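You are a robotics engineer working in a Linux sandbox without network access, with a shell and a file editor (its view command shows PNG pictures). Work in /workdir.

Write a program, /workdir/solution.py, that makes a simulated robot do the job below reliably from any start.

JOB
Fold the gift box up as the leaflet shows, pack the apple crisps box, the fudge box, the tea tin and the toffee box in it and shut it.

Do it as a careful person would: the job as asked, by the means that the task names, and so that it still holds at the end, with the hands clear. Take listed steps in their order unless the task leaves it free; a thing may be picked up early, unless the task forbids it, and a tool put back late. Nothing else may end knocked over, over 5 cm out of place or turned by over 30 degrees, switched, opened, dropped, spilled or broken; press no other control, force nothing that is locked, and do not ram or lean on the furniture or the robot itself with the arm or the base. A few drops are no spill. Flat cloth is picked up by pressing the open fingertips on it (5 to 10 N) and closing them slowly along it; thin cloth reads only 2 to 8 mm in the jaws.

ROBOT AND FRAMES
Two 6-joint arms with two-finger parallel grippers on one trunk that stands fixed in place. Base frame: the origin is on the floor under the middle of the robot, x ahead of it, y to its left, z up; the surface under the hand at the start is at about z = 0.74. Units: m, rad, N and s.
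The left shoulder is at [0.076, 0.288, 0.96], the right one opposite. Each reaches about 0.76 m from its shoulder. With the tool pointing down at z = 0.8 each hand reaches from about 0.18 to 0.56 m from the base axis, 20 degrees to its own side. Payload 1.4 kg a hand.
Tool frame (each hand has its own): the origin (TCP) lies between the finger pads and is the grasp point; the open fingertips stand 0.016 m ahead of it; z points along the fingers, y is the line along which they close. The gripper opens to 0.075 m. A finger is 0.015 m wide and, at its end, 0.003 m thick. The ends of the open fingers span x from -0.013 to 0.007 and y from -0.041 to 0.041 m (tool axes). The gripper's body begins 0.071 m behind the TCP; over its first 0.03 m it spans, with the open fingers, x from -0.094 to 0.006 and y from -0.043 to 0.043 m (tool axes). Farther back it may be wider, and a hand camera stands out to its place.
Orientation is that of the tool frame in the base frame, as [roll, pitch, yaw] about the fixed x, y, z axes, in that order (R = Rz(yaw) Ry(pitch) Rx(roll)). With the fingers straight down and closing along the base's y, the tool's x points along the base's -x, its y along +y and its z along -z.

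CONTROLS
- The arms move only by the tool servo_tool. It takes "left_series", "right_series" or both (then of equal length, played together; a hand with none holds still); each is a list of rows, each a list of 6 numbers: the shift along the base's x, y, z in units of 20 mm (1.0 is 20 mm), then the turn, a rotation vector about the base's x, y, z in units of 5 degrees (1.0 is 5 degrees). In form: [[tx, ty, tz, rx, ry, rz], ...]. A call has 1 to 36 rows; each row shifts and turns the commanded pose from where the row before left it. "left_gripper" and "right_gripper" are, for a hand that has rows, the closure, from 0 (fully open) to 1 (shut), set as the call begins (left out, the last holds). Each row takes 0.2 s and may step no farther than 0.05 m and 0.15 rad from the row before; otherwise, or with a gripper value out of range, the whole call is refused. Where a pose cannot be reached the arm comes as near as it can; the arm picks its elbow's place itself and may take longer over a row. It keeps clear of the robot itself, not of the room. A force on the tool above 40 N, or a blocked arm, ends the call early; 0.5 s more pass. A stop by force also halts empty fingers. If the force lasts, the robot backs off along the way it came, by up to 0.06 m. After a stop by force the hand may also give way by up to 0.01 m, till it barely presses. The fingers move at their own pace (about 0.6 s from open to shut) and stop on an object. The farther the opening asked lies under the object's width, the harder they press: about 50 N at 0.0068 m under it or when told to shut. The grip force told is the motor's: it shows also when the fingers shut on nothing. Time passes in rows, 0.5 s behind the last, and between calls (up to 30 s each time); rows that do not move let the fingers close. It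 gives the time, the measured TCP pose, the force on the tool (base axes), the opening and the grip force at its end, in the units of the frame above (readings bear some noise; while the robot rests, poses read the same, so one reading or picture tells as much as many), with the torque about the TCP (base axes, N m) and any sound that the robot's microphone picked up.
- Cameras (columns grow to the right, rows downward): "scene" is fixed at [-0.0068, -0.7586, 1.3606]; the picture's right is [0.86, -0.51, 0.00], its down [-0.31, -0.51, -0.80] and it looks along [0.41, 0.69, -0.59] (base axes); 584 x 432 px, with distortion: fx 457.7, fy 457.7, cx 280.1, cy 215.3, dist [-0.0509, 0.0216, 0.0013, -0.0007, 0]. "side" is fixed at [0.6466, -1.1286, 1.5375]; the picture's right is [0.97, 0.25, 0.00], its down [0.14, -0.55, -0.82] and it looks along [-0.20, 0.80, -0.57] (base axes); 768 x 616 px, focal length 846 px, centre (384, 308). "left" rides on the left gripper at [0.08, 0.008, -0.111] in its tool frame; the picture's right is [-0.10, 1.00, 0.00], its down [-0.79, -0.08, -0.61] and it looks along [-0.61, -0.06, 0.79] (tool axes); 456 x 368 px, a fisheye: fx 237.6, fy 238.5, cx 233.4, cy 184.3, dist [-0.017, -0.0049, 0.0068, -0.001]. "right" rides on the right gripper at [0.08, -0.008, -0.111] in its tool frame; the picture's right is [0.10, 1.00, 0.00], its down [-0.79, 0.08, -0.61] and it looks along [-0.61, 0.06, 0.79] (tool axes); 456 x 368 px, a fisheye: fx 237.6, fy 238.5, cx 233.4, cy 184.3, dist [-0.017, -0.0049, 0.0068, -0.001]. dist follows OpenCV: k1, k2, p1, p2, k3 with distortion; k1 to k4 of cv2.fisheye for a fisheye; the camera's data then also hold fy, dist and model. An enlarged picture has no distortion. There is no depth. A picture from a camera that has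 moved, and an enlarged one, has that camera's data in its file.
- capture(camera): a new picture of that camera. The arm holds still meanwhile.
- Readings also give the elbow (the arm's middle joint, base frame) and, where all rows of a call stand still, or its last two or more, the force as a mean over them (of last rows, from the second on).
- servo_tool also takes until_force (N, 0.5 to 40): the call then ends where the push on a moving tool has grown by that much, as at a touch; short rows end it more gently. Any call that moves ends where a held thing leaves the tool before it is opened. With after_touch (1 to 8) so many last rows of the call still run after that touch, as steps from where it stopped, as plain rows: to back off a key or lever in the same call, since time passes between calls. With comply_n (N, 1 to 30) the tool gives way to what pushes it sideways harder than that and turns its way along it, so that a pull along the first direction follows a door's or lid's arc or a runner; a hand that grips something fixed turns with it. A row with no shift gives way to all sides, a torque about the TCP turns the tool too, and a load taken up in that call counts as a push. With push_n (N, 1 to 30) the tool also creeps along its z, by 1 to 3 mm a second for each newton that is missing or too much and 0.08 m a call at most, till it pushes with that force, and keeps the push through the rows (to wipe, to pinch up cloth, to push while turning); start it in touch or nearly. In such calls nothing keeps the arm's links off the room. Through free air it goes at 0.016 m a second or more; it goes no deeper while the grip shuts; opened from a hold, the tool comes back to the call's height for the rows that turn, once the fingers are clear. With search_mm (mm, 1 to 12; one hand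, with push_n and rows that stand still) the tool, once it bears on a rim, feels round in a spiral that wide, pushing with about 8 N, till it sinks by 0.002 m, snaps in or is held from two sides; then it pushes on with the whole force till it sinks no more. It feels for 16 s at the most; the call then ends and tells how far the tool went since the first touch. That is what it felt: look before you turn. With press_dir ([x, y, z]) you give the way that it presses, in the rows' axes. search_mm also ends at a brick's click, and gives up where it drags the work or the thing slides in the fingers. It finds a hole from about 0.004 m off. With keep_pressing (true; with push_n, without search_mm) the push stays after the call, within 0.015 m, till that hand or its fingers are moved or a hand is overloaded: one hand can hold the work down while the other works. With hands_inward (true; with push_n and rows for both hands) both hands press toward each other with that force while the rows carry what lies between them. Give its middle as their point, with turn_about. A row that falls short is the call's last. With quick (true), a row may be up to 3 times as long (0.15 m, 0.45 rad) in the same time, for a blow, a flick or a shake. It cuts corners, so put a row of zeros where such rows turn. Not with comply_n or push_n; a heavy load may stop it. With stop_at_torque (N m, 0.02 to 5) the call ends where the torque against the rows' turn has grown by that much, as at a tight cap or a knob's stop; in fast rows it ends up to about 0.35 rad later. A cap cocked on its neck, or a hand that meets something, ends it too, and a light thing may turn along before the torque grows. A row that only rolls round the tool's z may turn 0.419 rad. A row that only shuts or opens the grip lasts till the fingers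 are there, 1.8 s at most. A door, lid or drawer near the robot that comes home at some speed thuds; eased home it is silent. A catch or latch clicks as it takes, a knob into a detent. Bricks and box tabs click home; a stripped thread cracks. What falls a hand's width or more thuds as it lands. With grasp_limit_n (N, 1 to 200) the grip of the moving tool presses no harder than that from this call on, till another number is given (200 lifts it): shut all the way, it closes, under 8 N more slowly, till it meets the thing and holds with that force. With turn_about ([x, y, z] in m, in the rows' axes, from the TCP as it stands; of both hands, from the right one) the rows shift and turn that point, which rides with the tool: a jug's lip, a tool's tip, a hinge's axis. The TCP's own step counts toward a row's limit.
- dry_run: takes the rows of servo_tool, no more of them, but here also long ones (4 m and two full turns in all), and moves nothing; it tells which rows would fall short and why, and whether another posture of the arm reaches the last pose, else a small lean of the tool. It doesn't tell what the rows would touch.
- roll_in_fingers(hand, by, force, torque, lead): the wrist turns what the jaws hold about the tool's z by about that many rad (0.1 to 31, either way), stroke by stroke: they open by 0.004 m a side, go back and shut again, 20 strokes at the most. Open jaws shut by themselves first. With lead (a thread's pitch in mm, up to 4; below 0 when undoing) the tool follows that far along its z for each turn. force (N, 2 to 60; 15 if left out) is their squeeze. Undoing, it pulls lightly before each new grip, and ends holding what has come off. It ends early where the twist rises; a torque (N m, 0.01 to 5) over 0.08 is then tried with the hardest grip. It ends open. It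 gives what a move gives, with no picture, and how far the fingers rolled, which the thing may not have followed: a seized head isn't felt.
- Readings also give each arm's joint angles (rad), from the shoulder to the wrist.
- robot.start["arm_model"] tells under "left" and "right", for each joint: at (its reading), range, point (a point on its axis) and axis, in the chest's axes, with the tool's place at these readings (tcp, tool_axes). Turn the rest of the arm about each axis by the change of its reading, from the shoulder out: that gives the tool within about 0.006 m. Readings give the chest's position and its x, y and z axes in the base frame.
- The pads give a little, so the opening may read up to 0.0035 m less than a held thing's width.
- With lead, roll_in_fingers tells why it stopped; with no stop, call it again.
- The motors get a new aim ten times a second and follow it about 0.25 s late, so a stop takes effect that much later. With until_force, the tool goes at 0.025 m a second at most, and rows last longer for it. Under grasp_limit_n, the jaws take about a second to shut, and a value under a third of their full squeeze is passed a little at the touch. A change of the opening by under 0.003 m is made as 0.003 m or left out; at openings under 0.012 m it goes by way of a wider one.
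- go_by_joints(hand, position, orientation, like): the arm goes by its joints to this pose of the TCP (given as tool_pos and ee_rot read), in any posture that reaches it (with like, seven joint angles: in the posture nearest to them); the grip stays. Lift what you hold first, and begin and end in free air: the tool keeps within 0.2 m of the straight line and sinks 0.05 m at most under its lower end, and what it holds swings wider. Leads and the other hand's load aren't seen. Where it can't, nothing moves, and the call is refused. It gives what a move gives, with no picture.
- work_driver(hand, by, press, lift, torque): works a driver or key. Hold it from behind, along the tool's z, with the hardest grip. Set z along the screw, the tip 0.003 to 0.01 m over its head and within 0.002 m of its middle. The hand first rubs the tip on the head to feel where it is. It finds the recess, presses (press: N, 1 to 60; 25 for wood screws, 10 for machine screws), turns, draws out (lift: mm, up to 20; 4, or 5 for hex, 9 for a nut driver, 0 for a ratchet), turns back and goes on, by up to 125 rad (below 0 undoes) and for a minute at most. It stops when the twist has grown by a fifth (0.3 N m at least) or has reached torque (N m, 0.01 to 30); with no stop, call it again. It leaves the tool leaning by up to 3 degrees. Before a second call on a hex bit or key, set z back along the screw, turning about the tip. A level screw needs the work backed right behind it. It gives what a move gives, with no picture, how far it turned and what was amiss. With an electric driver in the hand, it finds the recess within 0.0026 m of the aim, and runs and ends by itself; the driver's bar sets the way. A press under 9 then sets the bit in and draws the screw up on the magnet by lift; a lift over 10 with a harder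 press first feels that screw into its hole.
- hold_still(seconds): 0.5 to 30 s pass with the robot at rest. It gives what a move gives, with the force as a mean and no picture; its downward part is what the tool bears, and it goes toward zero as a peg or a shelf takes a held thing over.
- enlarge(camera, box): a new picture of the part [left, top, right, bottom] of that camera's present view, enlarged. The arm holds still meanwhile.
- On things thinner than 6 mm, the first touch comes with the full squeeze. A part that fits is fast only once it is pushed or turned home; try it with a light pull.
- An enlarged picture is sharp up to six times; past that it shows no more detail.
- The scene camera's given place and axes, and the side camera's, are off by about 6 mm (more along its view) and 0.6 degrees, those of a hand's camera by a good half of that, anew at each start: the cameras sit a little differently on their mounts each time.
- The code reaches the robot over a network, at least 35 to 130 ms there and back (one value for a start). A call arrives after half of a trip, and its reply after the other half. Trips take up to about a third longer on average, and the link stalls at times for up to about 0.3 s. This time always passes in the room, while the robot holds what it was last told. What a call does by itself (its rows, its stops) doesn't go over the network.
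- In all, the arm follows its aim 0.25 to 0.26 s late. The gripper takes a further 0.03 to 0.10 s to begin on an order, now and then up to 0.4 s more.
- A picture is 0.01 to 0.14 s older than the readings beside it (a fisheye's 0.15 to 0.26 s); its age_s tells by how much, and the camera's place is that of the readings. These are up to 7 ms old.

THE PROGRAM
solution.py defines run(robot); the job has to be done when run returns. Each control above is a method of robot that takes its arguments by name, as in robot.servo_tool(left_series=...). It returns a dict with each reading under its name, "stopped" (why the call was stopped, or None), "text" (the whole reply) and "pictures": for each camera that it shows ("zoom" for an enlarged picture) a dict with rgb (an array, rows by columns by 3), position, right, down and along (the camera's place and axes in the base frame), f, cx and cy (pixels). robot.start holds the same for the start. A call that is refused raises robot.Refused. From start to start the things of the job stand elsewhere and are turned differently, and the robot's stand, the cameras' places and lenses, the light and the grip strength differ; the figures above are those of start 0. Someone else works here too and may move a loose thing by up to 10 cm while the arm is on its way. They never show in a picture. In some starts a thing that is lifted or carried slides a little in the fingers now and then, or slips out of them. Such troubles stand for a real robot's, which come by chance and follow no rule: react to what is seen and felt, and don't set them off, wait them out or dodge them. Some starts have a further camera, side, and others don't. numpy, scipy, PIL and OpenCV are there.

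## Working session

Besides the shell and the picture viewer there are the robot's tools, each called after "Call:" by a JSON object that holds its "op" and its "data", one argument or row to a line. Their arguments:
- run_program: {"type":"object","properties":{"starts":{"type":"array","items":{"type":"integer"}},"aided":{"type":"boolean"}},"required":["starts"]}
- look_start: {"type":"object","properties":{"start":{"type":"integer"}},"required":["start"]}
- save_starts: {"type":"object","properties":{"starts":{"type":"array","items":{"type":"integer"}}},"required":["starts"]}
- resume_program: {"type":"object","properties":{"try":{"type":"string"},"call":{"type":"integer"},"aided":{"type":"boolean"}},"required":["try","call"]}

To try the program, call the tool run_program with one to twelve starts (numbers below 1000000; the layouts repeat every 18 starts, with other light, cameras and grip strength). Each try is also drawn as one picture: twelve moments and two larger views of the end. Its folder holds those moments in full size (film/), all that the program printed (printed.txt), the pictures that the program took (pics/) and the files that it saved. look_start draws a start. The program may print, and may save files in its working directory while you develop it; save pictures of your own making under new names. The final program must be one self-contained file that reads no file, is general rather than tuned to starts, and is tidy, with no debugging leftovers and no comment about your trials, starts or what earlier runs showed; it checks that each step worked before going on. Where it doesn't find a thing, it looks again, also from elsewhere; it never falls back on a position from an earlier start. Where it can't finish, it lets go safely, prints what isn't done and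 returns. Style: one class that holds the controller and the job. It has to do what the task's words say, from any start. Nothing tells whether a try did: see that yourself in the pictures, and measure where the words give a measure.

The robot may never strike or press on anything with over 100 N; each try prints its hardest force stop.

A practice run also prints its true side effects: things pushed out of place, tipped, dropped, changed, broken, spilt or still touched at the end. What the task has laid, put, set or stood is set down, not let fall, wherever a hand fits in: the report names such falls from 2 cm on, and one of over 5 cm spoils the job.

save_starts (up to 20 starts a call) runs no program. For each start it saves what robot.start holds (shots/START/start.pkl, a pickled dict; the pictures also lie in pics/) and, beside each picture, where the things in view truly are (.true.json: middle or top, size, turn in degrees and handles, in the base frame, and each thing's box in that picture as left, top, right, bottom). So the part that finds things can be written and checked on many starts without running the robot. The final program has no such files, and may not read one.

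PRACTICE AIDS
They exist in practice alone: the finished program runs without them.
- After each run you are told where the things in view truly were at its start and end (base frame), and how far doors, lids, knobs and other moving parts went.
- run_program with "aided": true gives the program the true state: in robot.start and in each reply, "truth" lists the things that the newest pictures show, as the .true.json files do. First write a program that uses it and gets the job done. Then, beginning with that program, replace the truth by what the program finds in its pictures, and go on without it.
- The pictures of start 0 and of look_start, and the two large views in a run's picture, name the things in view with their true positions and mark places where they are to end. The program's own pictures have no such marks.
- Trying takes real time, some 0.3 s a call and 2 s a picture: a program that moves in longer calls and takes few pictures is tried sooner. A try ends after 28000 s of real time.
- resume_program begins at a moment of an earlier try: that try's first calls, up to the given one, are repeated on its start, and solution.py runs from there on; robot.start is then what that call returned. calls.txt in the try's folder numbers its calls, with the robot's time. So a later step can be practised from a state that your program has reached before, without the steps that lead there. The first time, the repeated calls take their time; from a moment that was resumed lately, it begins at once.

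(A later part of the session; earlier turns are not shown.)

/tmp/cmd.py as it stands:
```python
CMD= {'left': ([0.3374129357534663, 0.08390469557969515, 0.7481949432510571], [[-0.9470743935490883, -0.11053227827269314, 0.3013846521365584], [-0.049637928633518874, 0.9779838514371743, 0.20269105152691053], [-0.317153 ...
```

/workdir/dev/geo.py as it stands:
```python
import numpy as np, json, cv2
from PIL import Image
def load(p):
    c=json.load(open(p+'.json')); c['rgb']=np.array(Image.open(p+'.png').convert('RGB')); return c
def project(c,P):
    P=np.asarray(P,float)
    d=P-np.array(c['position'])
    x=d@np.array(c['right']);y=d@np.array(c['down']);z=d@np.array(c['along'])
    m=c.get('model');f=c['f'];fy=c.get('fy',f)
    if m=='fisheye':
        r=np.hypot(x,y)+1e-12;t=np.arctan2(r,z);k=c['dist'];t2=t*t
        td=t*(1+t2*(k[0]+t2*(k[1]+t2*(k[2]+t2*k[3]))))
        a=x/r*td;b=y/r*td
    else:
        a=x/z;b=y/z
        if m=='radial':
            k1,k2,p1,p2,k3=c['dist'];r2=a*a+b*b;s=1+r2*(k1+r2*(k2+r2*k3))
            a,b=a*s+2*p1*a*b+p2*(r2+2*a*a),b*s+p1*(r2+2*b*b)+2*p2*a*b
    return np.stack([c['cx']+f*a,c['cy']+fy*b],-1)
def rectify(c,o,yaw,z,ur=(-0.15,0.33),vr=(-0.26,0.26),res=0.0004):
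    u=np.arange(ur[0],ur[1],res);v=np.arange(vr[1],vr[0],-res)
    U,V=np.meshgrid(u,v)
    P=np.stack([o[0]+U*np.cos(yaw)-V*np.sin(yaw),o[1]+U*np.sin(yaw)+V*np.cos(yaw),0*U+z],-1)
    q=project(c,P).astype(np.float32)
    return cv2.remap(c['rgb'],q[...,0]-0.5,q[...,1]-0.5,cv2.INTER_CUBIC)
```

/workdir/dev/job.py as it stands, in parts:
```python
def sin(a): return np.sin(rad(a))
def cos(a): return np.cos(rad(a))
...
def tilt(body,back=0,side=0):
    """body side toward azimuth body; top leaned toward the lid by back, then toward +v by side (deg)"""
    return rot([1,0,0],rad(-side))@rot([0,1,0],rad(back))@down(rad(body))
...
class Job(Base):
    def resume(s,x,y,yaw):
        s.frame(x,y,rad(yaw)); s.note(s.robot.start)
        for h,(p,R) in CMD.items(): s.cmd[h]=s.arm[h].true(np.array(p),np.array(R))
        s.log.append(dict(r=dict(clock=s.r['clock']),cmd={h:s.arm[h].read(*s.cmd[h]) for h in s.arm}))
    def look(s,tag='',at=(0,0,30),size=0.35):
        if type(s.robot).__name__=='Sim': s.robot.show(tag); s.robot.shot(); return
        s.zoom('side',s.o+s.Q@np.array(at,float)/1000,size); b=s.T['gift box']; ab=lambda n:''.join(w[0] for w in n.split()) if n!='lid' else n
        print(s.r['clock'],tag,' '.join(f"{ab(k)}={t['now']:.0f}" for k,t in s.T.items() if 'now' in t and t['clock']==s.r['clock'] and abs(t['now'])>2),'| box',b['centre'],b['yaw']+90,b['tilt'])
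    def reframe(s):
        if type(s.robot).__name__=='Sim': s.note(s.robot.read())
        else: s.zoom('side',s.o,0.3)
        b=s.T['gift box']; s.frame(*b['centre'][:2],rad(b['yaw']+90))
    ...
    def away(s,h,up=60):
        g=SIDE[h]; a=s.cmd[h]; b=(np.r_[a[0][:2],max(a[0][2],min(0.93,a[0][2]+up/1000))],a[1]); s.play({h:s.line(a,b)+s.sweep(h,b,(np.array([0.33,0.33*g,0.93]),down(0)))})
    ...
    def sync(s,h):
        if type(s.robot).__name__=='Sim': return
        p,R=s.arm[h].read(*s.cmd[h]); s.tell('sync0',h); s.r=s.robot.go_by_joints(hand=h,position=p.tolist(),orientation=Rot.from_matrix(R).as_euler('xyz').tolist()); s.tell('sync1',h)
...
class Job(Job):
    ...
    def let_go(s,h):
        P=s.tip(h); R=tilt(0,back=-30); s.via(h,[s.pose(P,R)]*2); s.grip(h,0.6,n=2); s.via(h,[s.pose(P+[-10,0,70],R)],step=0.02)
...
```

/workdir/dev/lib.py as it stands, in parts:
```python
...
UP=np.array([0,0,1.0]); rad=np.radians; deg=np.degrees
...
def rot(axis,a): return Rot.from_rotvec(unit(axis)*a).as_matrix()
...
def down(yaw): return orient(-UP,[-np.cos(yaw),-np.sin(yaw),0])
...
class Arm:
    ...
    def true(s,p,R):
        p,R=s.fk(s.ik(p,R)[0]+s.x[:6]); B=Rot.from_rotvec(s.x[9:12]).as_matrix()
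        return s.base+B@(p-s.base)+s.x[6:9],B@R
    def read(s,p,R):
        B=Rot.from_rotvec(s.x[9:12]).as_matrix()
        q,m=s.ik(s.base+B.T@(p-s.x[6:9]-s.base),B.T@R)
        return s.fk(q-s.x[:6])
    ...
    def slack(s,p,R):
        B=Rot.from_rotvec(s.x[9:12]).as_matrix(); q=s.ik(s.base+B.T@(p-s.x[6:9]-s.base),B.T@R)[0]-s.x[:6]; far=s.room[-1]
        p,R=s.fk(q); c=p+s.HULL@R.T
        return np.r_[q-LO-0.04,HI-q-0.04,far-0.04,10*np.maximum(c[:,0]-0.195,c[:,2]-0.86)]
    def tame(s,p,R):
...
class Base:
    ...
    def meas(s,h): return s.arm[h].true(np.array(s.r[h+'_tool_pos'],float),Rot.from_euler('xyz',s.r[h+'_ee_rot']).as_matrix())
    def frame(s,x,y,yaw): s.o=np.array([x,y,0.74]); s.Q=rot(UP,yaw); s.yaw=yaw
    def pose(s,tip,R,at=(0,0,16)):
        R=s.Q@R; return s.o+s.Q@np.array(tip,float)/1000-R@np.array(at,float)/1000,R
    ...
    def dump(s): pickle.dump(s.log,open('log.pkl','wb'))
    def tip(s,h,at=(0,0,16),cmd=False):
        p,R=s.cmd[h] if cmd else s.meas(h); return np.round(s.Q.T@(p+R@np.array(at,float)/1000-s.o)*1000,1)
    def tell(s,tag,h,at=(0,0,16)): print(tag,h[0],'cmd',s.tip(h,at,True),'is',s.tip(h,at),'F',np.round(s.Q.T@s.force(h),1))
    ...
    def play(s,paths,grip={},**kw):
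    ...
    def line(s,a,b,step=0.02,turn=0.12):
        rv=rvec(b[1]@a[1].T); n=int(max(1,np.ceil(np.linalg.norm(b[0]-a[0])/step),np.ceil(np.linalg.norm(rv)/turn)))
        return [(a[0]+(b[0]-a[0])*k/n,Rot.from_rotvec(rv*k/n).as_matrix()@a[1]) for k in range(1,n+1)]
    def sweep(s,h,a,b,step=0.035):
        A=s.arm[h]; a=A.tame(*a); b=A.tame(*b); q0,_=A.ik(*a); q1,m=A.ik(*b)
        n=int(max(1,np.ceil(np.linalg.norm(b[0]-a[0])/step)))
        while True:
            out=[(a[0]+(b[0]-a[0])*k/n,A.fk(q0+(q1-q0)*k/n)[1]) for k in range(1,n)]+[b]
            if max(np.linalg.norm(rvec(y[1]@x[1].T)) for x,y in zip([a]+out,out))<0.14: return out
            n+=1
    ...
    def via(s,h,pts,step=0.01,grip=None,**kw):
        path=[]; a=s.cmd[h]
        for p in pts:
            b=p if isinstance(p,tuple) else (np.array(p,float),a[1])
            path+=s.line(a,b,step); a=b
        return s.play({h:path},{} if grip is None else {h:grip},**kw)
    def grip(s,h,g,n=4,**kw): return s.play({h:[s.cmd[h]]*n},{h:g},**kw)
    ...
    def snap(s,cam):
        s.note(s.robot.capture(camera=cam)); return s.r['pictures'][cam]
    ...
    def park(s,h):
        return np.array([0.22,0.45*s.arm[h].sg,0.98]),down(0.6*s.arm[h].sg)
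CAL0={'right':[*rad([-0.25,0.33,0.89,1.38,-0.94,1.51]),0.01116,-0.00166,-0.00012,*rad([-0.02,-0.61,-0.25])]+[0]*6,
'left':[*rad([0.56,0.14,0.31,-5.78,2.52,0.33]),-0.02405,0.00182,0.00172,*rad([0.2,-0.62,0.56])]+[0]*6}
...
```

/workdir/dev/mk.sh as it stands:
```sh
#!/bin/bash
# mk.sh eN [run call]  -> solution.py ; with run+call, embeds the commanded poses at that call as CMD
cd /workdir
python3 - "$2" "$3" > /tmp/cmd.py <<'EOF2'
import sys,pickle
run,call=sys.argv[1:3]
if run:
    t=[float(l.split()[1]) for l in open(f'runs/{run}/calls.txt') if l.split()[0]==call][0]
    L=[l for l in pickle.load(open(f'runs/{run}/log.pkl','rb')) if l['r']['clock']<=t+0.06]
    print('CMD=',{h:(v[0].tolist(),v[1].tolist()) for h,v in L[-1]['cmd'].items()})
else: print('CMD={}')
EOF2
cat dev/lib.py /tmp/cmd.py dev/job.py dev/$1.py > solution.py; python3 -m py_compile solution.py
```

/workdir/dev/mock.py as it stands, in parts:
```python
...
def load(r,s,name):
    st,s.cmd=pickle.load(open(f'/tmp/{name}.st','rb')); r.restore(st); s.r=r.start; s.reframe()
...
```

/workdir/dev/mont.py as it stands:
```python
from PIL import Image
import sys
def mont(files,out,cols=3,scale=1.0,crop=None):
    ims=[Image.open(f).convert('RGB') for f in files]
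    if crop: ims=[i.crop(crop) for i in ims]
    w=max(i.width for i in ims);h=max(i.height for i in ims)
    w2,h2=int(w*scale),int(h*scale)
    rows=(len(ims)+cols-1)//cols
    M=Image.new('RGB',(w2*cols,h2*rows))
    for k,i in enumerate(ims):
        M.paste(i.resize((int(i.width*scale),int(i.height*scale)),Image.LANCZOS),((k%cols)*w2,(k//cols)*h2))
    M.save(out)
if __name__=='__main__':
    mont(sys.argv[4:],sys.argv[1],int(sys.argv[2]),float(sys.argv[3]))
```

```bash
cd /workdir
grep -n "OUT\b" -A12 dev/cal0.py | head -40 | cut -c1-220; tail -2 runs/078_start0/calls.txt; python - <<'E'
import json,glob,numpy as np
for n in range(18):
    T={}
    for f in glob.glob(f'/workdir/shots/{n}/pics/*.true.json'):
        d=json.load(open(f)); d=d if isinstance(d,list) else d.get('things',d)
        for t in d: T[t['name']]=t
    b=T['gift box']; s=f"{n:2d} box {b['centre'][0]:.2f} {b['centre'][1]:5.2f} {b['yaw']+90:4.0f} |"
    for k,g in(('apple crisps box',1),('fudge box',1),('tea tin',-1),('toffee box',-1)):
        if k not in T: s+=' ---'; continue
        t=T[k]; d=np.array(t['centre'][:2])-[.06,.3*g]; az=np.degrees(np.arctan2(d[1],d[0]))
        s+=f" {t['centre'][0]:.2f} {t['centre'][1]:5.2f} r{np.hypot(*d):.2f} p{(t['yaw']-az+90)%180-90:4.0f} |"
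    print(s)
print(T['tea tin'],[k for k in T if 'gift' not in k])
E
```

```text
8:OUT=np.array(half+[(u,-v) for u,v in half[::-1][1:]])/1000
9-def samples(poly,step=0.004):
10-    P=[];D=[]
11-    for a,b in zip(poly[:-1],poly[1:]):
12-        L=np.linalg.norm(b-a)
13-        if L<0.012: continue
14-        for t in np.arange(0.003,L-0.002,step): P.append(a+(b-a)*t/L);D.append((b-a)/L)
15-    return np.array(P),np.array(D)
16:SP,SD=samples(OUT)
17-def toworld(p,o,yaw,z): return np.c_[o[0]+p[:,0]*np.cos(yaw)-p[:,1]*np.sin(yaw),o[1]+p[:,0]*np.sin(yaw)+p[:,1]*np.cos(yaw),np.zeros(len(p))+z]
18-def moved(c,x):
19-    R=Rot.from_rotvec(x[3:]).as_matrix(); d=dict(c)
20-    d['position']=c['position']+x[:3]
21-    for k in('right','down','along'): d[k]=R@c[k]
22-    return d
23-def brown(rgb):
24-    f=cv2.GaussianBlur(rgb.astype(np.float32),(0,0),0.7)+8
25-    return np.log(f[...,0]/f[...,2]),f.mean(2)
26-def fit(c,o,yaw):
27-    B,G=brown(c['rgb']); x=np.zeros(6)
28-    N=np.c_[-SD[:,1],SD[:,0]]
416 582.8 s servo_tool
417 582.9 s enlarge
 0 box 0.34 -0.11   16 | 0.47  0.26 r0.41 p  61 | 0.47  0.15 r0.44 p -74 | 0.34 -0.48 r0.33 p  54 | 0.57 -0.27 r0.51 p  -7 |
 1 box 0.35  0.14  -16 | 0.52  0.42 r0.48 p -58 | 0.54  0.29 r0.48 p   8 | 0.47 -0.35 r0.42 p -56 | 0.60 -0.28 r0.54 p  21 |
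 2 box 0.32 -0.04   31 | 0.40  0.31 r0.34 p   3 | 0.60  0.38 r0.54 p  87 | 0.62 -0.30 r0.56 p -35 | 0.53 -0.19 r0.48 p -83 |
 3 box 0.40 -0.20   30 | 0.64  0.27 r0.58 p -39 | 0.51  0.11 r0.49 p  41 | 0.65 -0.38 r0.59 p  -3 | 0.63 -0.57 r0.63 p -70 |
 4 box 0.43 -0.05   34 | 0.38  0.23 r0.33 p  21 | 0.63  0.29 r0.57 p  -0 | 0.51 -0.41 r0.46 p  -8 | 0.73 -0.20 r0.68 p  36 |
 5 box 0.30 -0.07  -29 | 0.40  0.21 r0.35 p -40 | 0.55  0.04 r0.56 p -72 | 0.42 -0.56 r0.44 p  23 | 0.41 -0.34 r0.36 p  87 |
 6 box 0.39 -0.13   26 | 0.59  0.16 r0.54 p  -4 | 0.33  0.28 r0.27 p -84 | 0.64 -0.44 r0.59 p  36 | 0.36 -0.41 r0.32 p  35 |
 7 box 0.27  0.03   11 | 0.32  0.45 r0.29 p -35 | 0.40  0.33 r0.34 p  -8 | 0.30 -0.29 r0.25 p -19 | 0.45 -0.15 r0.42 p  16 |
 8 box 0.26 -0.06   14 | 0.25  0.29 r0.19 p -24 | 0.45  0.18 r0.41 p  38 | 0.53 -0.34 r0.47 p  20 | 0.49 -0.25 r0.43 p  21 |
 9 box 0.44 -0.06   20 | 0.58  0.25 r0.53 p -59 | 0.69  0.16 r0.65 p  -7 | 0.70 -0.42 r0.66 p -28 | 0.55 -0.36 r0.49 p  47 |
10 box 0.45 -0.11    1 | 0.63  0.34 r0.57 p  80 | 0.50  0.20 r0.45 p   3 | 0.45 -0.41 r0.41 p -17 | 0.74 -0.49 r0.70 p -30 |
11 box 0.31 -0.09   -7 | 0.39  0.22 r0.34 p  69 | 0.52  0.29 r0.46 p  31 | 0.40 -0.43 r0.37 p  86 | 0.52 -0.36 r0.46 p  25 |
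12 box 0.26  0.02   -5 | 0.47  0.32 r0.41 p -40 | 0.41  0.22 r0.35 p  25 | 0.36 -0.27 r0.30 p -72 | 0.54 -0.24 r0.48 p -83 |
13 box 0.40 -0.16   21 | 0.57  0.12 r0.54 p  79 | 0.55  0.25 r0.49 p   2 | 0.56 -0.49 r0.53 p -50 | 0.58 -0.34 r0.52 p -54 |
14 box 0.27  0.07  -13 | 0.26  0.37 r0.21 p  30 | 0.44  0.32 r0.38 p  88 | 0.55 -0.22 r0.49 p -27 | 0.38 -0.27 r0.32 p  76 |
15 box 0.43  0.02   -9 | 0.64  0.35 r0.59 p -34 | 0.60  0.25 r0.55 p -36 | 0.44 -0.32 r0.38 p -89 | 0.57 -0.28 r0.52 p   1 |
16 box 0.25  0.05   21 | 0.44  0.39 r0.39 p  15 | 0.28  0.41 r0.25 p  80 | 0.54 -0.26 r0.49 p   9 | 0.26 -0.31 r0.20 p -42 |
17 box 0.30  0.05   -4 | 0.31  0.46 r0.30 p -16 | 0.47  0.26 r0.42 p -76 | 0.39 -0.18 r0.35 p  44 | 0.35 -0.29 r0.29 p -14 |
{'name': 'tea tin', 'centre': [0.39, -0.176, 0.756], 'size': [0.062, 0.044, 0.032], 'yaw': 65.0, 'tilt': 0, 'foot_top_z': [0.74, 0.772], 'box': [16, 127, 53, 167]} ['apple crisps box', 'fudge box', 'tea tin', 'toffee box']
```

```bash
cd /workdir; sed -n 1,8p dev/cal0.py | cut -c1-700; cat >> dev/job.py <<'E'
class Job(Job):
    def to(s,h,pose,grip=None,high=0.93):
        a=s.cmd[h]; u=(np.r_[a[0][:2],max(high,a[0][2])],a[1]); b=(np.r_[pose[0][:2],max(high,pose[0][2])],pose[1])
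        s.play({h:s.line(a,u,0.03)+s.sweep(h,u,b)+s.line(b,pose,0.03)},{} if grip is None else {h:grip})
    def pack(s,name,h,u,v,lean):
        g=SIDE[h]; s.snap('side'); t=s.T[name]; c=np.array(t['centre']); L,Wd,H=t['size']; A=s.arm[h]; best=None
        for yaw in(t['yaw'],t['yaw']+180):
            R=down(rad(yaw)); p=np.r_[c[:2],0.74+H-0.014]; p,R=A.tame(p+UP*0.016,R); m=min(A.slack(p,R)[[5,11]].min(),0.3)+0.1*cos(yaw+90*g)
            if best is None or m>best[0]: best=(m,yaw,p,R)
        _,yaw,p,R=best; s.to(h,(p+0.07*UP,R),grip=0.1); s.sync(h); s.via(h,[(p,R)]*2,step=0.015); s.grip(h,1,n=6,grasp_limit_n=8); print(name,'op',s.r[h+'_opening'],s.r[h+'_grip_force'],A.tamed)
        p,R=s.meas(h); Ri=rot(UP,rad(yaw)); rel=(Ri.T@(p-c),Ri.T@R)
        def P(z):
            Rb=s.Q@rot([0,1,0],rad(lean))@rot(UP,rad(-90*g)); cz=3+H*500*cos(lean)+Wd*500*abs(sin(lean))+z
            return s.o+s.Q@np.array([u,v,cz])/1000+Rb@rel[0],Rb@rel[1]
        q=P(0); s.to(h,(q[0]+s.Q@[-0.015,0,0.085],q[1]),high=0.9); s.sync(h); s.via(h,[P(40),P(40),P(10),P(-1),P(-1)],step=0.012); s.tell('down',h); s.look('down')
        s.grip(h,1-(Wd*1000+7)/75,n=3); s.look('open'); p,R=s.cmd[h]; s.via(h,[(p-R[:,2]*0.09,R)],step=0.02); s.snap('side'); t=s.T[name]; b=s.T['gift box']; s.frame(*b['centre'][:2],rad(b['yaw']+90)); print(name,np.round(s.Q.T@(t['centre']-s.o)*1000),t['yaw']-b['yaw'],t['tilt'],b['centre'])
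E
cat > dev/e65.py <<'E'
def run(robot,cal=CAL0):
    s=Job(robot,cal); s.resume(.392,-.042,11); s.via('right',[s.pose(s.tip('right')+[-10,0,80],tilt(0,back=-40))],step=0.02); s.away('right'); s.let_go('left'); s.away('left'); s.reframe(); s.dump()
    s.pack('apple crisps box','left',34,38,-18); s.away('left'); s.dump()
    s.pack('fudge box','left',35,-38,-18); s.away('left'); s.dump()
    s.pack('tea tin','right',-20,38,-5); s.dump()
    s.pack('toffee box','right',-20,-38,-5); s.away('right'); s.look('packed'); s.dump()
E
bash dev/mk.sh e65 078_start0 417
```

```text
import sys,pickle; sys.path.insert(0,'/workdir/dev')
from lib import *
from geo import project
from scipy.optimize import least_squares
from scipy.ndimage import map_coordinates
from PIL import Image
half=[(-123.5,10),(-123.5,100),(-121.5,100.5),(-120,133),(-105.5,156.5),(-68,156.5),(-65,153),(-62.5,156),(-62.5,166.3),(-58,166.5),(-55.7,233.5),(-44,233.5),(-42,237),(-22,237),(-20,233.5),(20,233.5),(22,237),(42,237),(44,233.5),(55.7,233.5),(58,166.5),(62.5,166.3),(62.5,156),(65,153),(68,156.5),(105.5,156.5),(120,133),(121.5,100.5),(124.7,100),(125,92.5),(127,92.5),(130,104),(138,118),(155,133),(178,146),(218,146),(235.5,92.5),(243,92.5),(244,87),(280,87),(294,81),(300,67),(300,0)]
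OUT=np.array(half+[(u,-v) for u,v in half[::-1][1:]])/1000
```

Call:
{"op": "resume_program", "data": {
  "try": "078_start0",
  "call": 417,
  "aided": true
}}

```text
start 0: the program ran to its end; ended at 696 s after 64 calls; force stops 1, the hardest at 44 N; side effects: gift box flap is still touched; tea tin was let fall 3 cm into its place; picture: runs/079_start0/film.png
truly, at the start (base frame, m): gift box middle [0.342, -0.112, 0.741], turned -74.0 degrees; apple crisps box middle [0.467, 0.264, 0.755], turned 56.0 degrees; gift box inside top [0.346, -0.111, 0.743], turned -74.0 degrees; fudge box middle [0.469, 0.147, 0.753], turned 85.0 degrees; tea tin middle [0.338, -0.477, 0.756], turned -158.0 degrees; toffee box middle [0.572, -0.274, 0.752], turned 176.0 degrees; gift box left wall top middle [0.296, 0.052, 0.741], turned to 0.0 degrees (shut 90.0, open 0.0); gift box left inner wall middle [0.287, 0.085, 0.741], turned to 0.0 degrees (shut 90.0, open 0.0); gift box left outer wall middle [0.306, 0.018, 0.741], turned to 0.0 degrees (shut 90.0, open 0.0); gift box left back ear middle [0.396, 0.036, 0.741], turned to 0.0 degrees (shut 90.0, open 0.0); gift box left front ear middle [0.219, -0.014, 0.741], turned to -0.0 degrees (shut 90.0, open 0.0); gift box right front ear middle [0.287, -0.259, 0.741], turned to -0.0 degrees (shut 90.0, open 0.0); gift box right outer wall middle [0.378, -0.242, 0.741], turned to 0.0 degrees (shut 90.0, open 0.0); gift box left lid wing middle [0.489, 0.049, 0.741], turned to 0.0 degrees (shut 90.0, open 0.0); gift box right wall top middle [0.387, -0.275, 0.741], turned to 0.0 degrees (shut 90.0, open 0.0); gift box back wall middle [0.431, -0.087, 0.741], turned to -0.0 degrees (shut 90.0,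 open 0.0)
truly, at the end (base frame, m): gift box middle [0.269, 0.057, 0.803], turned -60.0 degrees; apple crisps box middle [0.525, 0.244, 0.755], turned 60.0 degrees; gift box inside top [0.268, 0.056, 0.807], turned -60.0 degrees; fudge box middle [0.363, -0.17, 0.753], turned 110.0 degrees; tea tin middle [0.195, -0.184, 0.756], turned -86.0 degrees; toffee box middle [0.25, 0.004, 0.877], turned -61.0 degrees; gift box right lid wing middle [0.22, -0.104, 0.852], turned to 21.3 degrees (shut 90.0, open 0.0); gift box left outer wall middle [0.189, 0.13, 0.803], turned to 89.6 degrees (shut 90.0, open 0.0); gift box left inner wall middle [0.192, 0.123, 0.803], turned to 97.0 degrees (shut 90.0, open 0.0); gift box left front ear middle [0.192, 0.128, 0.769], turned to 89.6 degrees (shut 90.0, open 0.0); gift box right back ear middle [0.294, -0.045, 0.836], turned to 89.6 degrees (shut 90.0, open 0.0); gift box right wall top middle [0.265, -0.062, 0.803], turned to 81.1 degrees (shut 90.0, open 0.0); gift box right outer wall middle [0.294, -0.048, 0.803], turned to 89.6 degrees (shut 90.0, open 0.0); gift box left wall top middle [0.164, 0.111, 0.803], turned to 82.3 degrees (shut 90.0, open 0.0); gift box right inner wall middle [0.289, -0.043, 0.803], turned to 98.2 degrees (shut 90.0, open 0.0); gift box back wall middle [0.242, 0.041, 0.864], turned to 91.1 degrees (shut 90.0, open 0.0)
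truly, parts that move: gift box left wall top turns from 90 (shut) to 0 (open) degrees: 0 at the start, 0 to 83.3 on the way, 82.3 at the end; gift box left inner wall turns from 90 (shut) to 0 (open) degrees: 0 at the start, 0 to 97.2 on the way, 97 at the end; gift box left outer wall turns from 90 (shut) to 0 (open) degrees: 0 at the start, 0 to 90 on the way, 89.6 at the end; gift box left back ear turns from 90 (shut) to 0 (open) degrees: 0 at the start, 0 to 89.6 on the way, 89.6 at the end; gift box left front ear turns from 90 (shut) to 0 (open) degrees: -0 at the start, -0 to 89.6 on the way, 89.6 at the end; gift box right front ear turns from 90 (shut) to 0 (open) degrees: -0 at the start, -0 to 90.2 on the way, 89.6 at the end; gift box right outer wall turns from 90 (shut) to 0 (open) degrees: 0 at the start, 0 to 90.4 on the way, 89.6 at the end; gift box left lid wing turns from 90 (shut) to 0 (open) degrees: 0 at the start, -16.1 to 1.1 on the way, -1 at the end
 26.4 -41.9 112. ] F [ 1.  -2.   2.4]
tamed left 637.0 18
down l cmd [ 35.3 -38.5  19.9] is [ 46.5 -38.3  74. ] F [ 0.4  2.  12.4]
639.7 down liw=97 low=90 lwt=82 rwt=81 lbe=90 llw=-4 bw=91 lid=10 | box [0.223, -0.221, 0.744] 0.0 1
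641.1 open liw=97 low=90 lwt=82 rwt=81 lbe=90 llw=-8 bw=91 lid=10 | box [0.223, -0.221, 0.744] 0.0 1
fudge box [118.  52.  13.] 204.0 0 [0.24, -0.221, 0.769]
sync0 r cmd [  98. -256.   88.] is [ 100.2 -259.8   90. ] F [2.4 0.1 0.8]
sync1 r cmd [  98. -256.   88.] is [  98.3 -257.    88.7] F [-2.5  0.9  0. ]
tea tin op 0.044 5.9 0
tamed right 655.8 28
sync0 r cmd [-35.1  38.1 107.5] is [-34.   38.4 105.4] F [-3.3 -0.9 -0.4]
sync1 r cmd [-35.1  38.1 107.5] is [-34.2  38.4 105.7] F [-1.   0.  -0.4]
tamed right 661.1 62
down r cmd [-20.1  38.1  21.5] is [-29.9  39.2  61.6] F [ 1.3 -1.3 11.3]
664.7 down riw=98 row=90 rfe=90 rwt=81 rbe=90 rlw=36 bw=91 tf=-3 fw=90 | box [0.272, 0.04, 0.804] 35.0 90
666.0 open riw=98 row=90 rfe=90 rwt=81 rbe=90 rlw=21 bw=91 fw=90 | box [0.268, 0.057, 0.803] 31.0 90
tamed right 666.0 17
tea tin [-187. -169.   16.] -27.0 0 [0.268, 0.057, 0.803]
tamed right 667.6 21
sync0 r cmd [  90.1 -440.3   80. ] is [  88.2 -437.8   77.4] F [-5.2  3.5 -0.3]
sync1 r cmd [  90.1 -440.3   80. ] is [  89.5 -438.6   77.9] F [ 0.4 -0.3  0.6]
toffee box op 0.0392 10.8 0
sync0 r cmd [-34.5 -35.9 100.4] is [-30.7 -35.4 129.9] F [-0.8  1.3 14.4]
sync1 r cmd [-34.5 -35.9 100.4] is [-30.7 -35.  128.5] F [-2.9 -1.3 13.6]
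tamed right 686.2 17
TEXT 688.3 ['stops so far: 1, the hardest at 44 N', 'stopped in row 8 (right hand): the force on the tool passed its limit at 44 N (the readings are from after the stop); the commanded pose is now the measured one']
STOP 688.3 stopped in row 8 (right hand): the force on the tool passed its limit at 44 N (the readings are from after the stop); the commanded pose is now the measured one
down r cmd [-41.8 -43.1 124.5] is [-41.8 -43.1 124.5] F [-1.1  0.2  4.6]
688.3 down riw=98 row=90 rfe=90 rwt=81 rbe=90 lbe=90 rlw=21 bw=91 fw=90 | box [0.268, 0.056, 0.803] 30.0 90
TEXT 689.7 ['stops so far: 1, the hardest at 44 N']
689.7 open riw=98 row=90 rfe=90 rwt=81 rbe=90 lbe=90 rlw=21 bw=91 fw=90 | box [0.269, 0.057, 0.803] 30.0 90
TEXT 691.4 ['stops so far: 1, the hardest at 44 N']
toffee box [-43. -36. 137.] -1.0 1 [0.269, 0.057, 0.803]
TEXT 695.5 ['stops so far: 1, the hardest at 44 N']
695.5 packed riw=98 row=90 liw=97 low=90 lfe=90 lwt=82 rwt=81 rbe=90 lbe=90 rlw=21 | box [0.269, 0.057, 0.803] 30.0 90
```

```bash
cd /workdir; head -22 runs/079_start0/printed.txt | cut -c1-190; ls runs/079_start0/pics/*_{zoom,side}.png | sort | head -9 | xargs python dev/mont.py pics/m.png 3 0.55
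```

```text
sync0 l cmd [129. 288.  86.] is [131.  289.9  89.3] F [ 5.1 -1.   1.3]
sync1 l cmd [129. 288.  86.] is [129.7 289.1  87.9] F [-5.8  0.3  0.1]
apple crisps box op 0.0 14.3 0
sync0 l cmd [ 18.1  37.5 110.7] is [ 19.6  38.  112.2] F [-2.8  6.   0.4]
sync1 l cmd [ 18.1  37.5 110.7] is [ 19.1  38.2 111.6] F [0.1 1.2 0.9]
down l cmd [33.1 37.5 24.7] is [32.3 35.3 26.7] F [-0.4  0.3  0.7]
614.8 down row=90 liw=97 low=90 lwt=82 rwt=81 lbe=90 bw=91 | box [0.296, -0.156, 0.741] 19.0 0
616.4 open row=90 liw=97 low=90 lwt=82 rwt=81 lbe=90 bw=91 | box [0.296, -0.156, 0.741] 19.0 0
apple crisps box [362. 290.  15.] 129.0 0 [0.291, -0.156, 0.741]
sync0 l cmd [274.8 219.1  82. ] is [274.  218.7  85.6] F [ 2.9 -4.9 -0.1]
sync1 l cmd [274.8 219.1  82. ] is [274.1 219.1  83.9] F [-0.6  1.2  0.2]
fudge box op 0.0404 11.0 0
tamed left 632.0 21
sync0 l cmd [ 20.3 -38.5 105.9] is [ 24.9 -41.4 112.5] F [ 1.6 -6.4  2. ]
sync1 l cmd [ 20.3 -38.5 105.9] is [ 26.4 -41.9 112. ] F [ 1.  -2.   2.4]
tamed left 637.0 18
down l cmd [ 35.3 -38.5  19.9] is [ 46.5 -38.3  74. ] F [ 0.4  2.  12.4]
639.7 down liw=97 low=90 lwt=82 rwt=81 lbe=90 llw=-4 bw=91 lid=10 | box [0.223, -0.221, 0.744] 0.0 1
641.1 open liw=97 low=90 lwt=82 rwt=81 lbe=90 llw=-8 bw=91 lid=10 | box [0.223, -0.221, 0.744] 0.0 1
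fudge box [118.  52.  13.] 204.0 0 [0.24, -0.221, 0.769]
sync0 r cmd [  98. -256.   88.] is [ 100.2 -259.8   90. ] F [2.4 0.1 0.8]
sync1 r cmd [  98. -256.   88.] is [  98.3 -257.    88.7] F [-2.5  0.9  0. ]
```

View /workdir/pics/m.png

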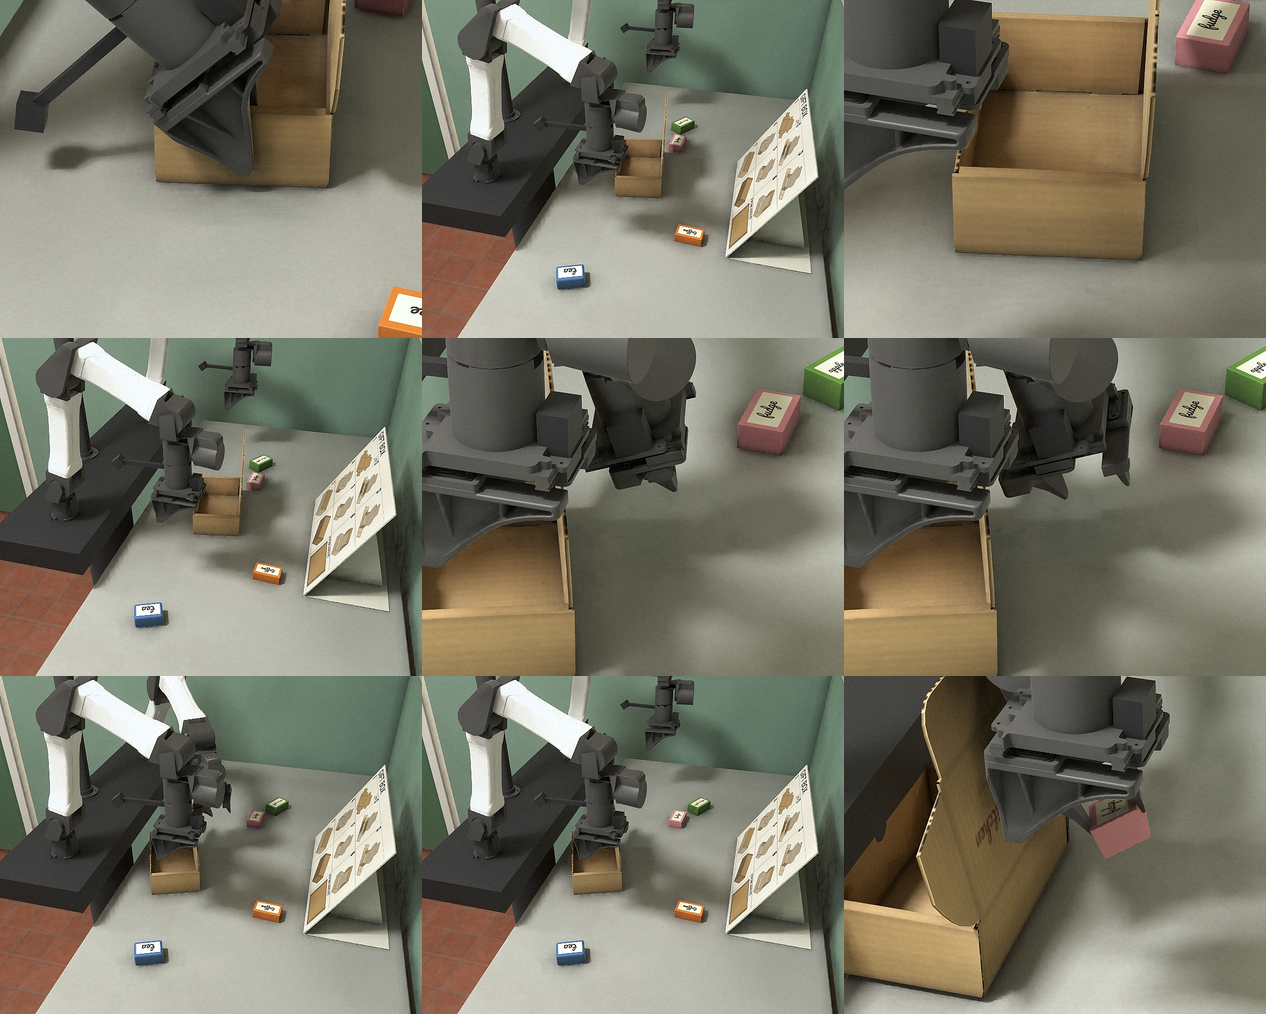

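```bash
cd /workdir; sed -n 418,428p runs/079_start0/calls.txt; python - <<'E'
s=open('dev/job.py').read()
i=s.index("    def pack(s,name")
s=s[:i]+'''    def pack(s,name,h,u,v,lean):
        g=SIDE[h]; A=s.arm[h]; c0=np.zeros(3)
        for k in range(3):
            s.snap('side'); t=s.T[name]; c=np.array(t['centre']); L,Wd,H=t['size']; best=None
            if np.linalg.norm(c-c0)<0.003: break
            c0=c
            for yaw in(t['yaw'],t['yaw']+180):
                R=down(rad(yaw)); p=np.r_[c[:2],0.74+H-0.014]; p,R=A.tame(p+UP*0.016,R); m=min(A.slack(p,R)[[5,11]].min(),0.3)+0.1*cos(yaw+90*g)
                if best is None or m>best[0]: best=(m,yaw,p,R)
            _,yaw,p,R=best
            if k==0: s.to(h,(s.o+s.Q@[0.0,0.33*g,0.15],R),high=0.88); s.to(h,(p+s.Q@[0,0.15*g,0.07],R),high=0.85)
            s.to(h,(p+0.07*UP,R),grip=0.1,high=0.84)
        s.sync(h); s.via(h,[(p,R)]*2,step=0.015); s.grip(h,1,n=6,grasp_limit_n=8); print(name,'op',s.r[h+'_opening'],s.r[h+'_grip_force'],A.tamed)
        p,R=s.meas(h); Ri=rot(UP,rad(yaw)); rel=(Ri.T@(p-c),Ri.T@R)
        def P(z,u=u,v=v):
            Rb=s.Q@rot([0,1,0],rad(lean))@rot(UP,rad(-90*g)); cz=3+H*500*cos(lean)+Wd*500*abs(sin(lean))+z
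            return s.o+s.Q@np.array([u,v,cz])/1000+Rb@rel[0],Rb@rel[1]
        b=s.Q.T@(p-s.o)*1000; s.via(h,[(p+0.06*UP,R),(s.o+s.Q@np.array([b[0],g*max(330,g*b[1]),100])/1000,R)],step=0.03)
        s.to(h,P(80,-30,310*g),high=0.84); s.via(h,[P(80,-30),P(80,u-15),P(80,u-15)],step=0.03); s.sync(h); s.via(h,[P(40,u-3),P(10),P(-1),P(-1)],step=0.012); s.tell('down',h); s.look('down')
        s.grip(h,1-(Wd*1000+7)/75,n=3); s.look('open'); p,R=s.cmd[h]; s.via(h,[(p-R[:,2]*0.09,R),P(90,-30),P(90,-30,300*g)],step=0.025); s.snap('side'); t=s.T[name]; b=s.T['gift box']; s.frame(*b['centre'][:2],rad(b['yaw']+90)); print(name,np.round(s.Q.T@(t['centre']-s.o)*1000),t['yaw']-b['yaw'],t['tilt'],b['centre'])
'''
open('dev/job.py','w').write(s)
E
cat > dev/e66.py <<'E'
def run(robot,cal=CAL0):
    s=Job(robot,cal); s.resume(.392,-.042,11); s.to('right',s.park('right')); s.reframe(); s.dump()
    s.pack('apple crisps box','left',34,38,-18); s.dump()
    s.pack('fudge box','left',35,-38,-18); s.to('left',s.park('left')); s.dump()
    s.pack('tea tin','right',-20,38,-5); s.dump()
    s.pack('toffee box','right',-20,-38,-5); s.look('packed'); s.dump()
E
```

```text
418 584.5 s servo_tool
419 587.0 s servo_tool
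420 588.8 s servo_tool
421 590.0 s servo_tool
422 591.4 s servo_tool
423 594.2 s servo_tool
424 594.3 s capture
425 594.4 s enlarge
426 594.5 s capture
427 597.5 s servo_tool
428 598.2 s go_by_joints
```

```bash
cd /workdir; bash dev/mk.sh e66 079_start0 425
```

```text
(no output)
```

Call:
{"op": "resume_program", "data": {
  "try": "079_start0",
  "call": 425,
  "aided": true
}}

```text
start 0: the program ran to its end; ended at 734 s after 77 calls; force stops 2, the hardest at 70 N; side effects: gift toffee was dropped, not set down; toffee box was let fall 6 cm into its place; picture: runs/080_start0/film.png
truly, at the start (base frame, m): gift box middle [0.342, -0.112, 0.741], turned -74.0 degrees; apple crisps box middle [0.467, 0.264, 0.755], turned 56.0 degrees; gift box inside top [0.346, -0.111, 0.743], turned -74.0 degrees; fudge box middle [0.469, 0.147, 0.753], turned 85.0 degrees; tea tin middle [0.338, -0.477, 0.756], turned -158.0 degrees; toffee box middle [0.572, -0.274, 0.752], turned 176.0 degrees; gift box left wall top middle [0.296, 0.052, 0.741], turned to 0.0 degrees (shut 90.0, open 0.0); gift box left inner wall middle [0.287, 0.085, 0.741], turned to 0.0 degrees (shut 90.0, open 0.0); gift box left outer wall middle [0.306, 0.018, 0.741], turned to 0.0 degrees (shut 90.0, open 0.0); gift box left back ear middle [0.396, 0.036, 0.741], turned to 0.0 degrees (shut 90.0, open 0.0); gift box left front ear middle [0.219, -0.014, 0.741], turned to -0.0 degrees (shut 90.0, open 0.0); gift box right front ear middle [0.287, -0.259, 0.741], turned to -0.0 degrees (shut 90.0, open 0.0); gift box right outer wall middle [0.378, -0.242, 0.741], turned to 0.0 degrees (shut 90.0, open 0.0); gift box left lid wing middle [0.489, 0.049, 0.741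], turned to 0.0 degrees (shut 90.0, open 0.0); gift box right wall top middle [0.387, -0.275, 0.741], turned to 0.0 degrees (shut 90.0, open 0.0); gift box back wall middle [0.431, -0.087, 0.741], turned to -0.0 degrees (shut 90.0, open 0.0)
truly, at the end (base frame, m): gift box middle [0.372, 0.269, 0.803], turned -143.0 degrees; apple crisps box middle [0.58, 0.295, 0.755], turned 100.0 degrees; gift box inside top [0.373, 0.268, 0.799], turned -143.0 degrees; fudge box middle [0.588, 0.196, 0.753], turned 64.0 degrees; tea tin middle [0.182, 0.01, 0.762], turned -70.0 degrees; toffee box middle [0.283, 0.133, 0.752], turned -128.0 degrees; gift box right lid wing middle [0.356, 0.1, 0.743], turned to 0.4 degrees (shut 90.0, open 0.0); gift box right wall top middle [0.331, 0.158, 0.803], turned to 81.8 degrees (shut 90.0, open 0.0); gift box right front ear middle [0.311, 0.184, 0.837], turned to 89.6 degrees (shut 90.0, open 0.0); gift box right outer wall middle [0.309, 0.181, 0.803], turned to 89.6 degrees (shut 90.0, open 0.0); gift box right inner wall middle [0.316, 0.184, 0.803], turned to 97.4 degrees (shut 90.0, open 0.0); gift box front wall middle [0.391, 0.244, 0.864], turned to 90.6 degrees (shut 90.0, open 0.0); gift box left front ear middle [0.47, 0.306, 0.837], turned to 89.6 degrees (shut 90.0, open 0.0); gift box lid middle [0.447, 0.171, 0.742], turned to 0.1 degrees (shut 90.0, open 0.0); gift box left inner wall middle [0.469, 0.301, 0.803], turned to 97.0 degrees (shut 90.0, open 0.0); gift box left outer wall middle [0.473, 0.307, 0.803], turned to 89.6 degrees (shut 90.0, open 0.0)
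truly, parts that move: gift box left wall top turns from 90 (shut) to 0 (open) degrees: 0 at the start, 0 to 83.3 on the way, 82.4 at the end; gift box left inner wall turns from 90 (shut) to 0 (open) degrees: 0 at the start, 0 to 97.2 on the way, 97 at the end; gift box left outer wall turns from 90 (shut) to 0 (open) degrees: 0 at the start, 0 to 90 on the way, 89.6 at the end; gift box left back ear turns from 90 (shut) to 0 (open) degrees: 0 at the start, 0 to 89.6 on the way, 89.5 at the end; gift box left front ear turns from 90 (shut) to 0 (open) degrees: -0 at the start, -0 to 89.6 on the way, 89.6 at the end; gift box right front ear turns from 90 (shut) to 0 (open) degrees: -0 at the start, -0 to 89.7 on the way, 89.6 at the end; gift box right outer wall turns from 90 (shut) to 0 (open) degrees: 0 at the start, 0 to 90.1 on the way, 89.6 at the end; gift box left lid wing turns from 90 (shut) to 0 (open) degrees: 0 at the start, -1.4 to 1.4 on the way, 0.8 at the end
ne']
STOP 691.9 stopped in row 13 (right hand): the force on the tool passed its limit at 44 N (the readings are from after the stop); the commanded pose is now the measured one
down r cmd [-13.1  98.1 120.1] is [-13.1  98.1 120.1] F [ 0.9 -0.2 -0.1]
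691.9 down rwt=82 rfe=90 row=90 riw=98 fw=91 liw=97 lfe=90 bw=90 | box [0.313, 0.147, 0.803] -26.0 90
TEXT 693.2 ['stops so far: 2, the hardest at 70 N']
693.2 open rwt=82 rfe=90 row=90 riw=98 fw=91 liw=97 lfe=90 bw=90 | box [0.318, 0.151, 0.803] -27.0 90
tamed right 693.2 22
TEXT 699.9 ['stops so far: 2, the hardest at 70 N']
tea tin [ -57. -187.   22.] 47.0 90 [0.318, 0.151, 0.803]
TEXT 702.5 ["right hand out of reach, approached as far as the arm can: row 9 (row 9: the arm would meet the robot's body; short by 0.012 m and 0.087 rad)", 'stops so far: 2, the hardest at 70 N']
tamed right 702.5 15
TEXT 705.7 ['stops so far: 2, the hardest at 70 N']
TEXT 707.7 ['stops so far: 2, the hardest at 70 N']
sync0 r cmd [ 419.3 -263.4   80. ] is [ 418.7 -263.7   79.9] F [-7.7 -3.9 -0.8]
sync1 r cmd [ 419.3 -263.4   80. ] is [ 420.4 -262.8   81.6] F [-3.  -1.5 -1. ]
TEXT 710.4 ['stops so far: 2, the hardest at 70 N']
TEXT 714.0 ['stops so far: 2, the hardest at 70 N']
toffee box op 0.0396 9.0 0
TEXT 715.8 ['stops so far: 2, the hardest at 70 N']
tamed right 715.8 62
TEXT 720.0 ["right hand out of reach, approached as far as the arm can: row 18 (row 18: the arm would meet the robot's body; short by 0.017 m and 0.087 rad)", 'stops so far: 2, the hardest at 70 N']
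tamed right 720.0 34
TEXT 725.1 ['stops so far: 2, the hardest at 70 N']
sync0 r cmd [-34.5 -37.1  95.8] is [-35.3 -40.8  99.5] F [ 0.3 -3.1 -1.5]
sync1 r cmd [-34.5 -37.1  95.8] is [-35.  -39.4  95.1] F [ 1.3 -5.5 -0.9]
TEXT 728.3 ['stops so far: 2, the hardest at 70 N']
down r cmd [-19.5 -37.1  14.8] is [-23.4 -32.5  68.9] F [-3.  -5.7 14. ]
728.3 down rwt=82 rfe=90 row=90 riw=98 fw=91 liw=97 bw=90 | box [0.371, 0.267, 0.805] -53.0 92
TEXT 729.8 ['stops so far: 2, the hardest at 70 N']
729.8 open rwt=82 rfe=90 row=90 riw=98 fw=91 liw=97 lid=2 bw=90 | box [0.373, 0.266, 0.806] -52.0 93
tamed right 729.8 62
TEXT 733.7 ["right hand out of reach, approached as far as the arm can: row 16 (row 16: the arm would meet the robot's body; short by 0.011 m and 0.0 rad)", 'stops so far: 2, the hardest at 70 N']
toffee box [  55. -153.   12.] 15.0 0 [0.372, 0.269, 0.803]
733.7 packed rwt=82 rfe=90 row=90 riw=97 low=90 fw=91 liw=97 lfe=90 | box [0.372, 0.269, 0.803] -53.0 90
```

```bash
cd /workdir; head -16 runs/080_start0/printed.txt | cut -c1-190; ls runs/080_start0/pics/*_{zoom,side}.png | sort | sed -n 2,10p | xargs python dev/mont.py pics/m.png 3 0.5
```

```text
sync0 l cmd [129. 288.  86.] is [127.6 289.1  87.8] F [-0.9  0.1  0.1]
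sync1 l cmd [129. 288.  86.] is [129.1 288.5  86.7] F [-2.8  0.1 -0.6]
apple crisps box op 0.0 18.9 0
sync0 l cmd [ 20.   37.9 104.5] is [ 16.5  39.  104.8] F [-0.7  1.4 -0.9]
sync1 l cmd [ 20.   37.9 104.5] is [ 19.   37.4 105.4] F [-1.7  2.1  0.4]
down l cmd [35.  37.9 23.5] is [34.2 36.8 27.1] F [0.1 0.1 0.4]
624.0 down riw=98 lwt=82 low=90 lbe=90 fw=90 liw=97 lfe=90 bw=89 | box [0.39, -0.042, 0.741] 10.0 0
625.7 open riw=98 lwt=82 low=90 lbe=90 fw=90 liw=97 lfe=90 bw=89 | box [0.39, -0.042, 0.741] 10.0 0
apple crisps box [186. 257.  15.] 141.0 0 [0.39, -0.042, 0.741]
sync0 l cmd [110.6 172.4  82. ] is [112.  173.3  91.3] F [-1.7  1.7  2.8]
sync1 l cmd [110.6 172.4  82. ] is [112.5 173.2  91.3] F [-2.6  2.5  2.6]
TEXT 638.4 ['stops so far: 1, the hardest at 70 N', 'stopped in row 6 (left hand): the force on the tool passed its limit at 70 N (the readings are from after the stop); the commanded pose i
STOP 638.4 stopped in row 6 (left hand): the force on the tool passed its limit at 70 N (the readings are from after the stop); the commanded pose is now the measured one
TEXT 644.2 ['stops so far: 1, the hardest at 70 N']
fudge box op 0.0 38.4 0
TEXT 646.4 ['stops so far: 1, the hardest at 70 N']
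```

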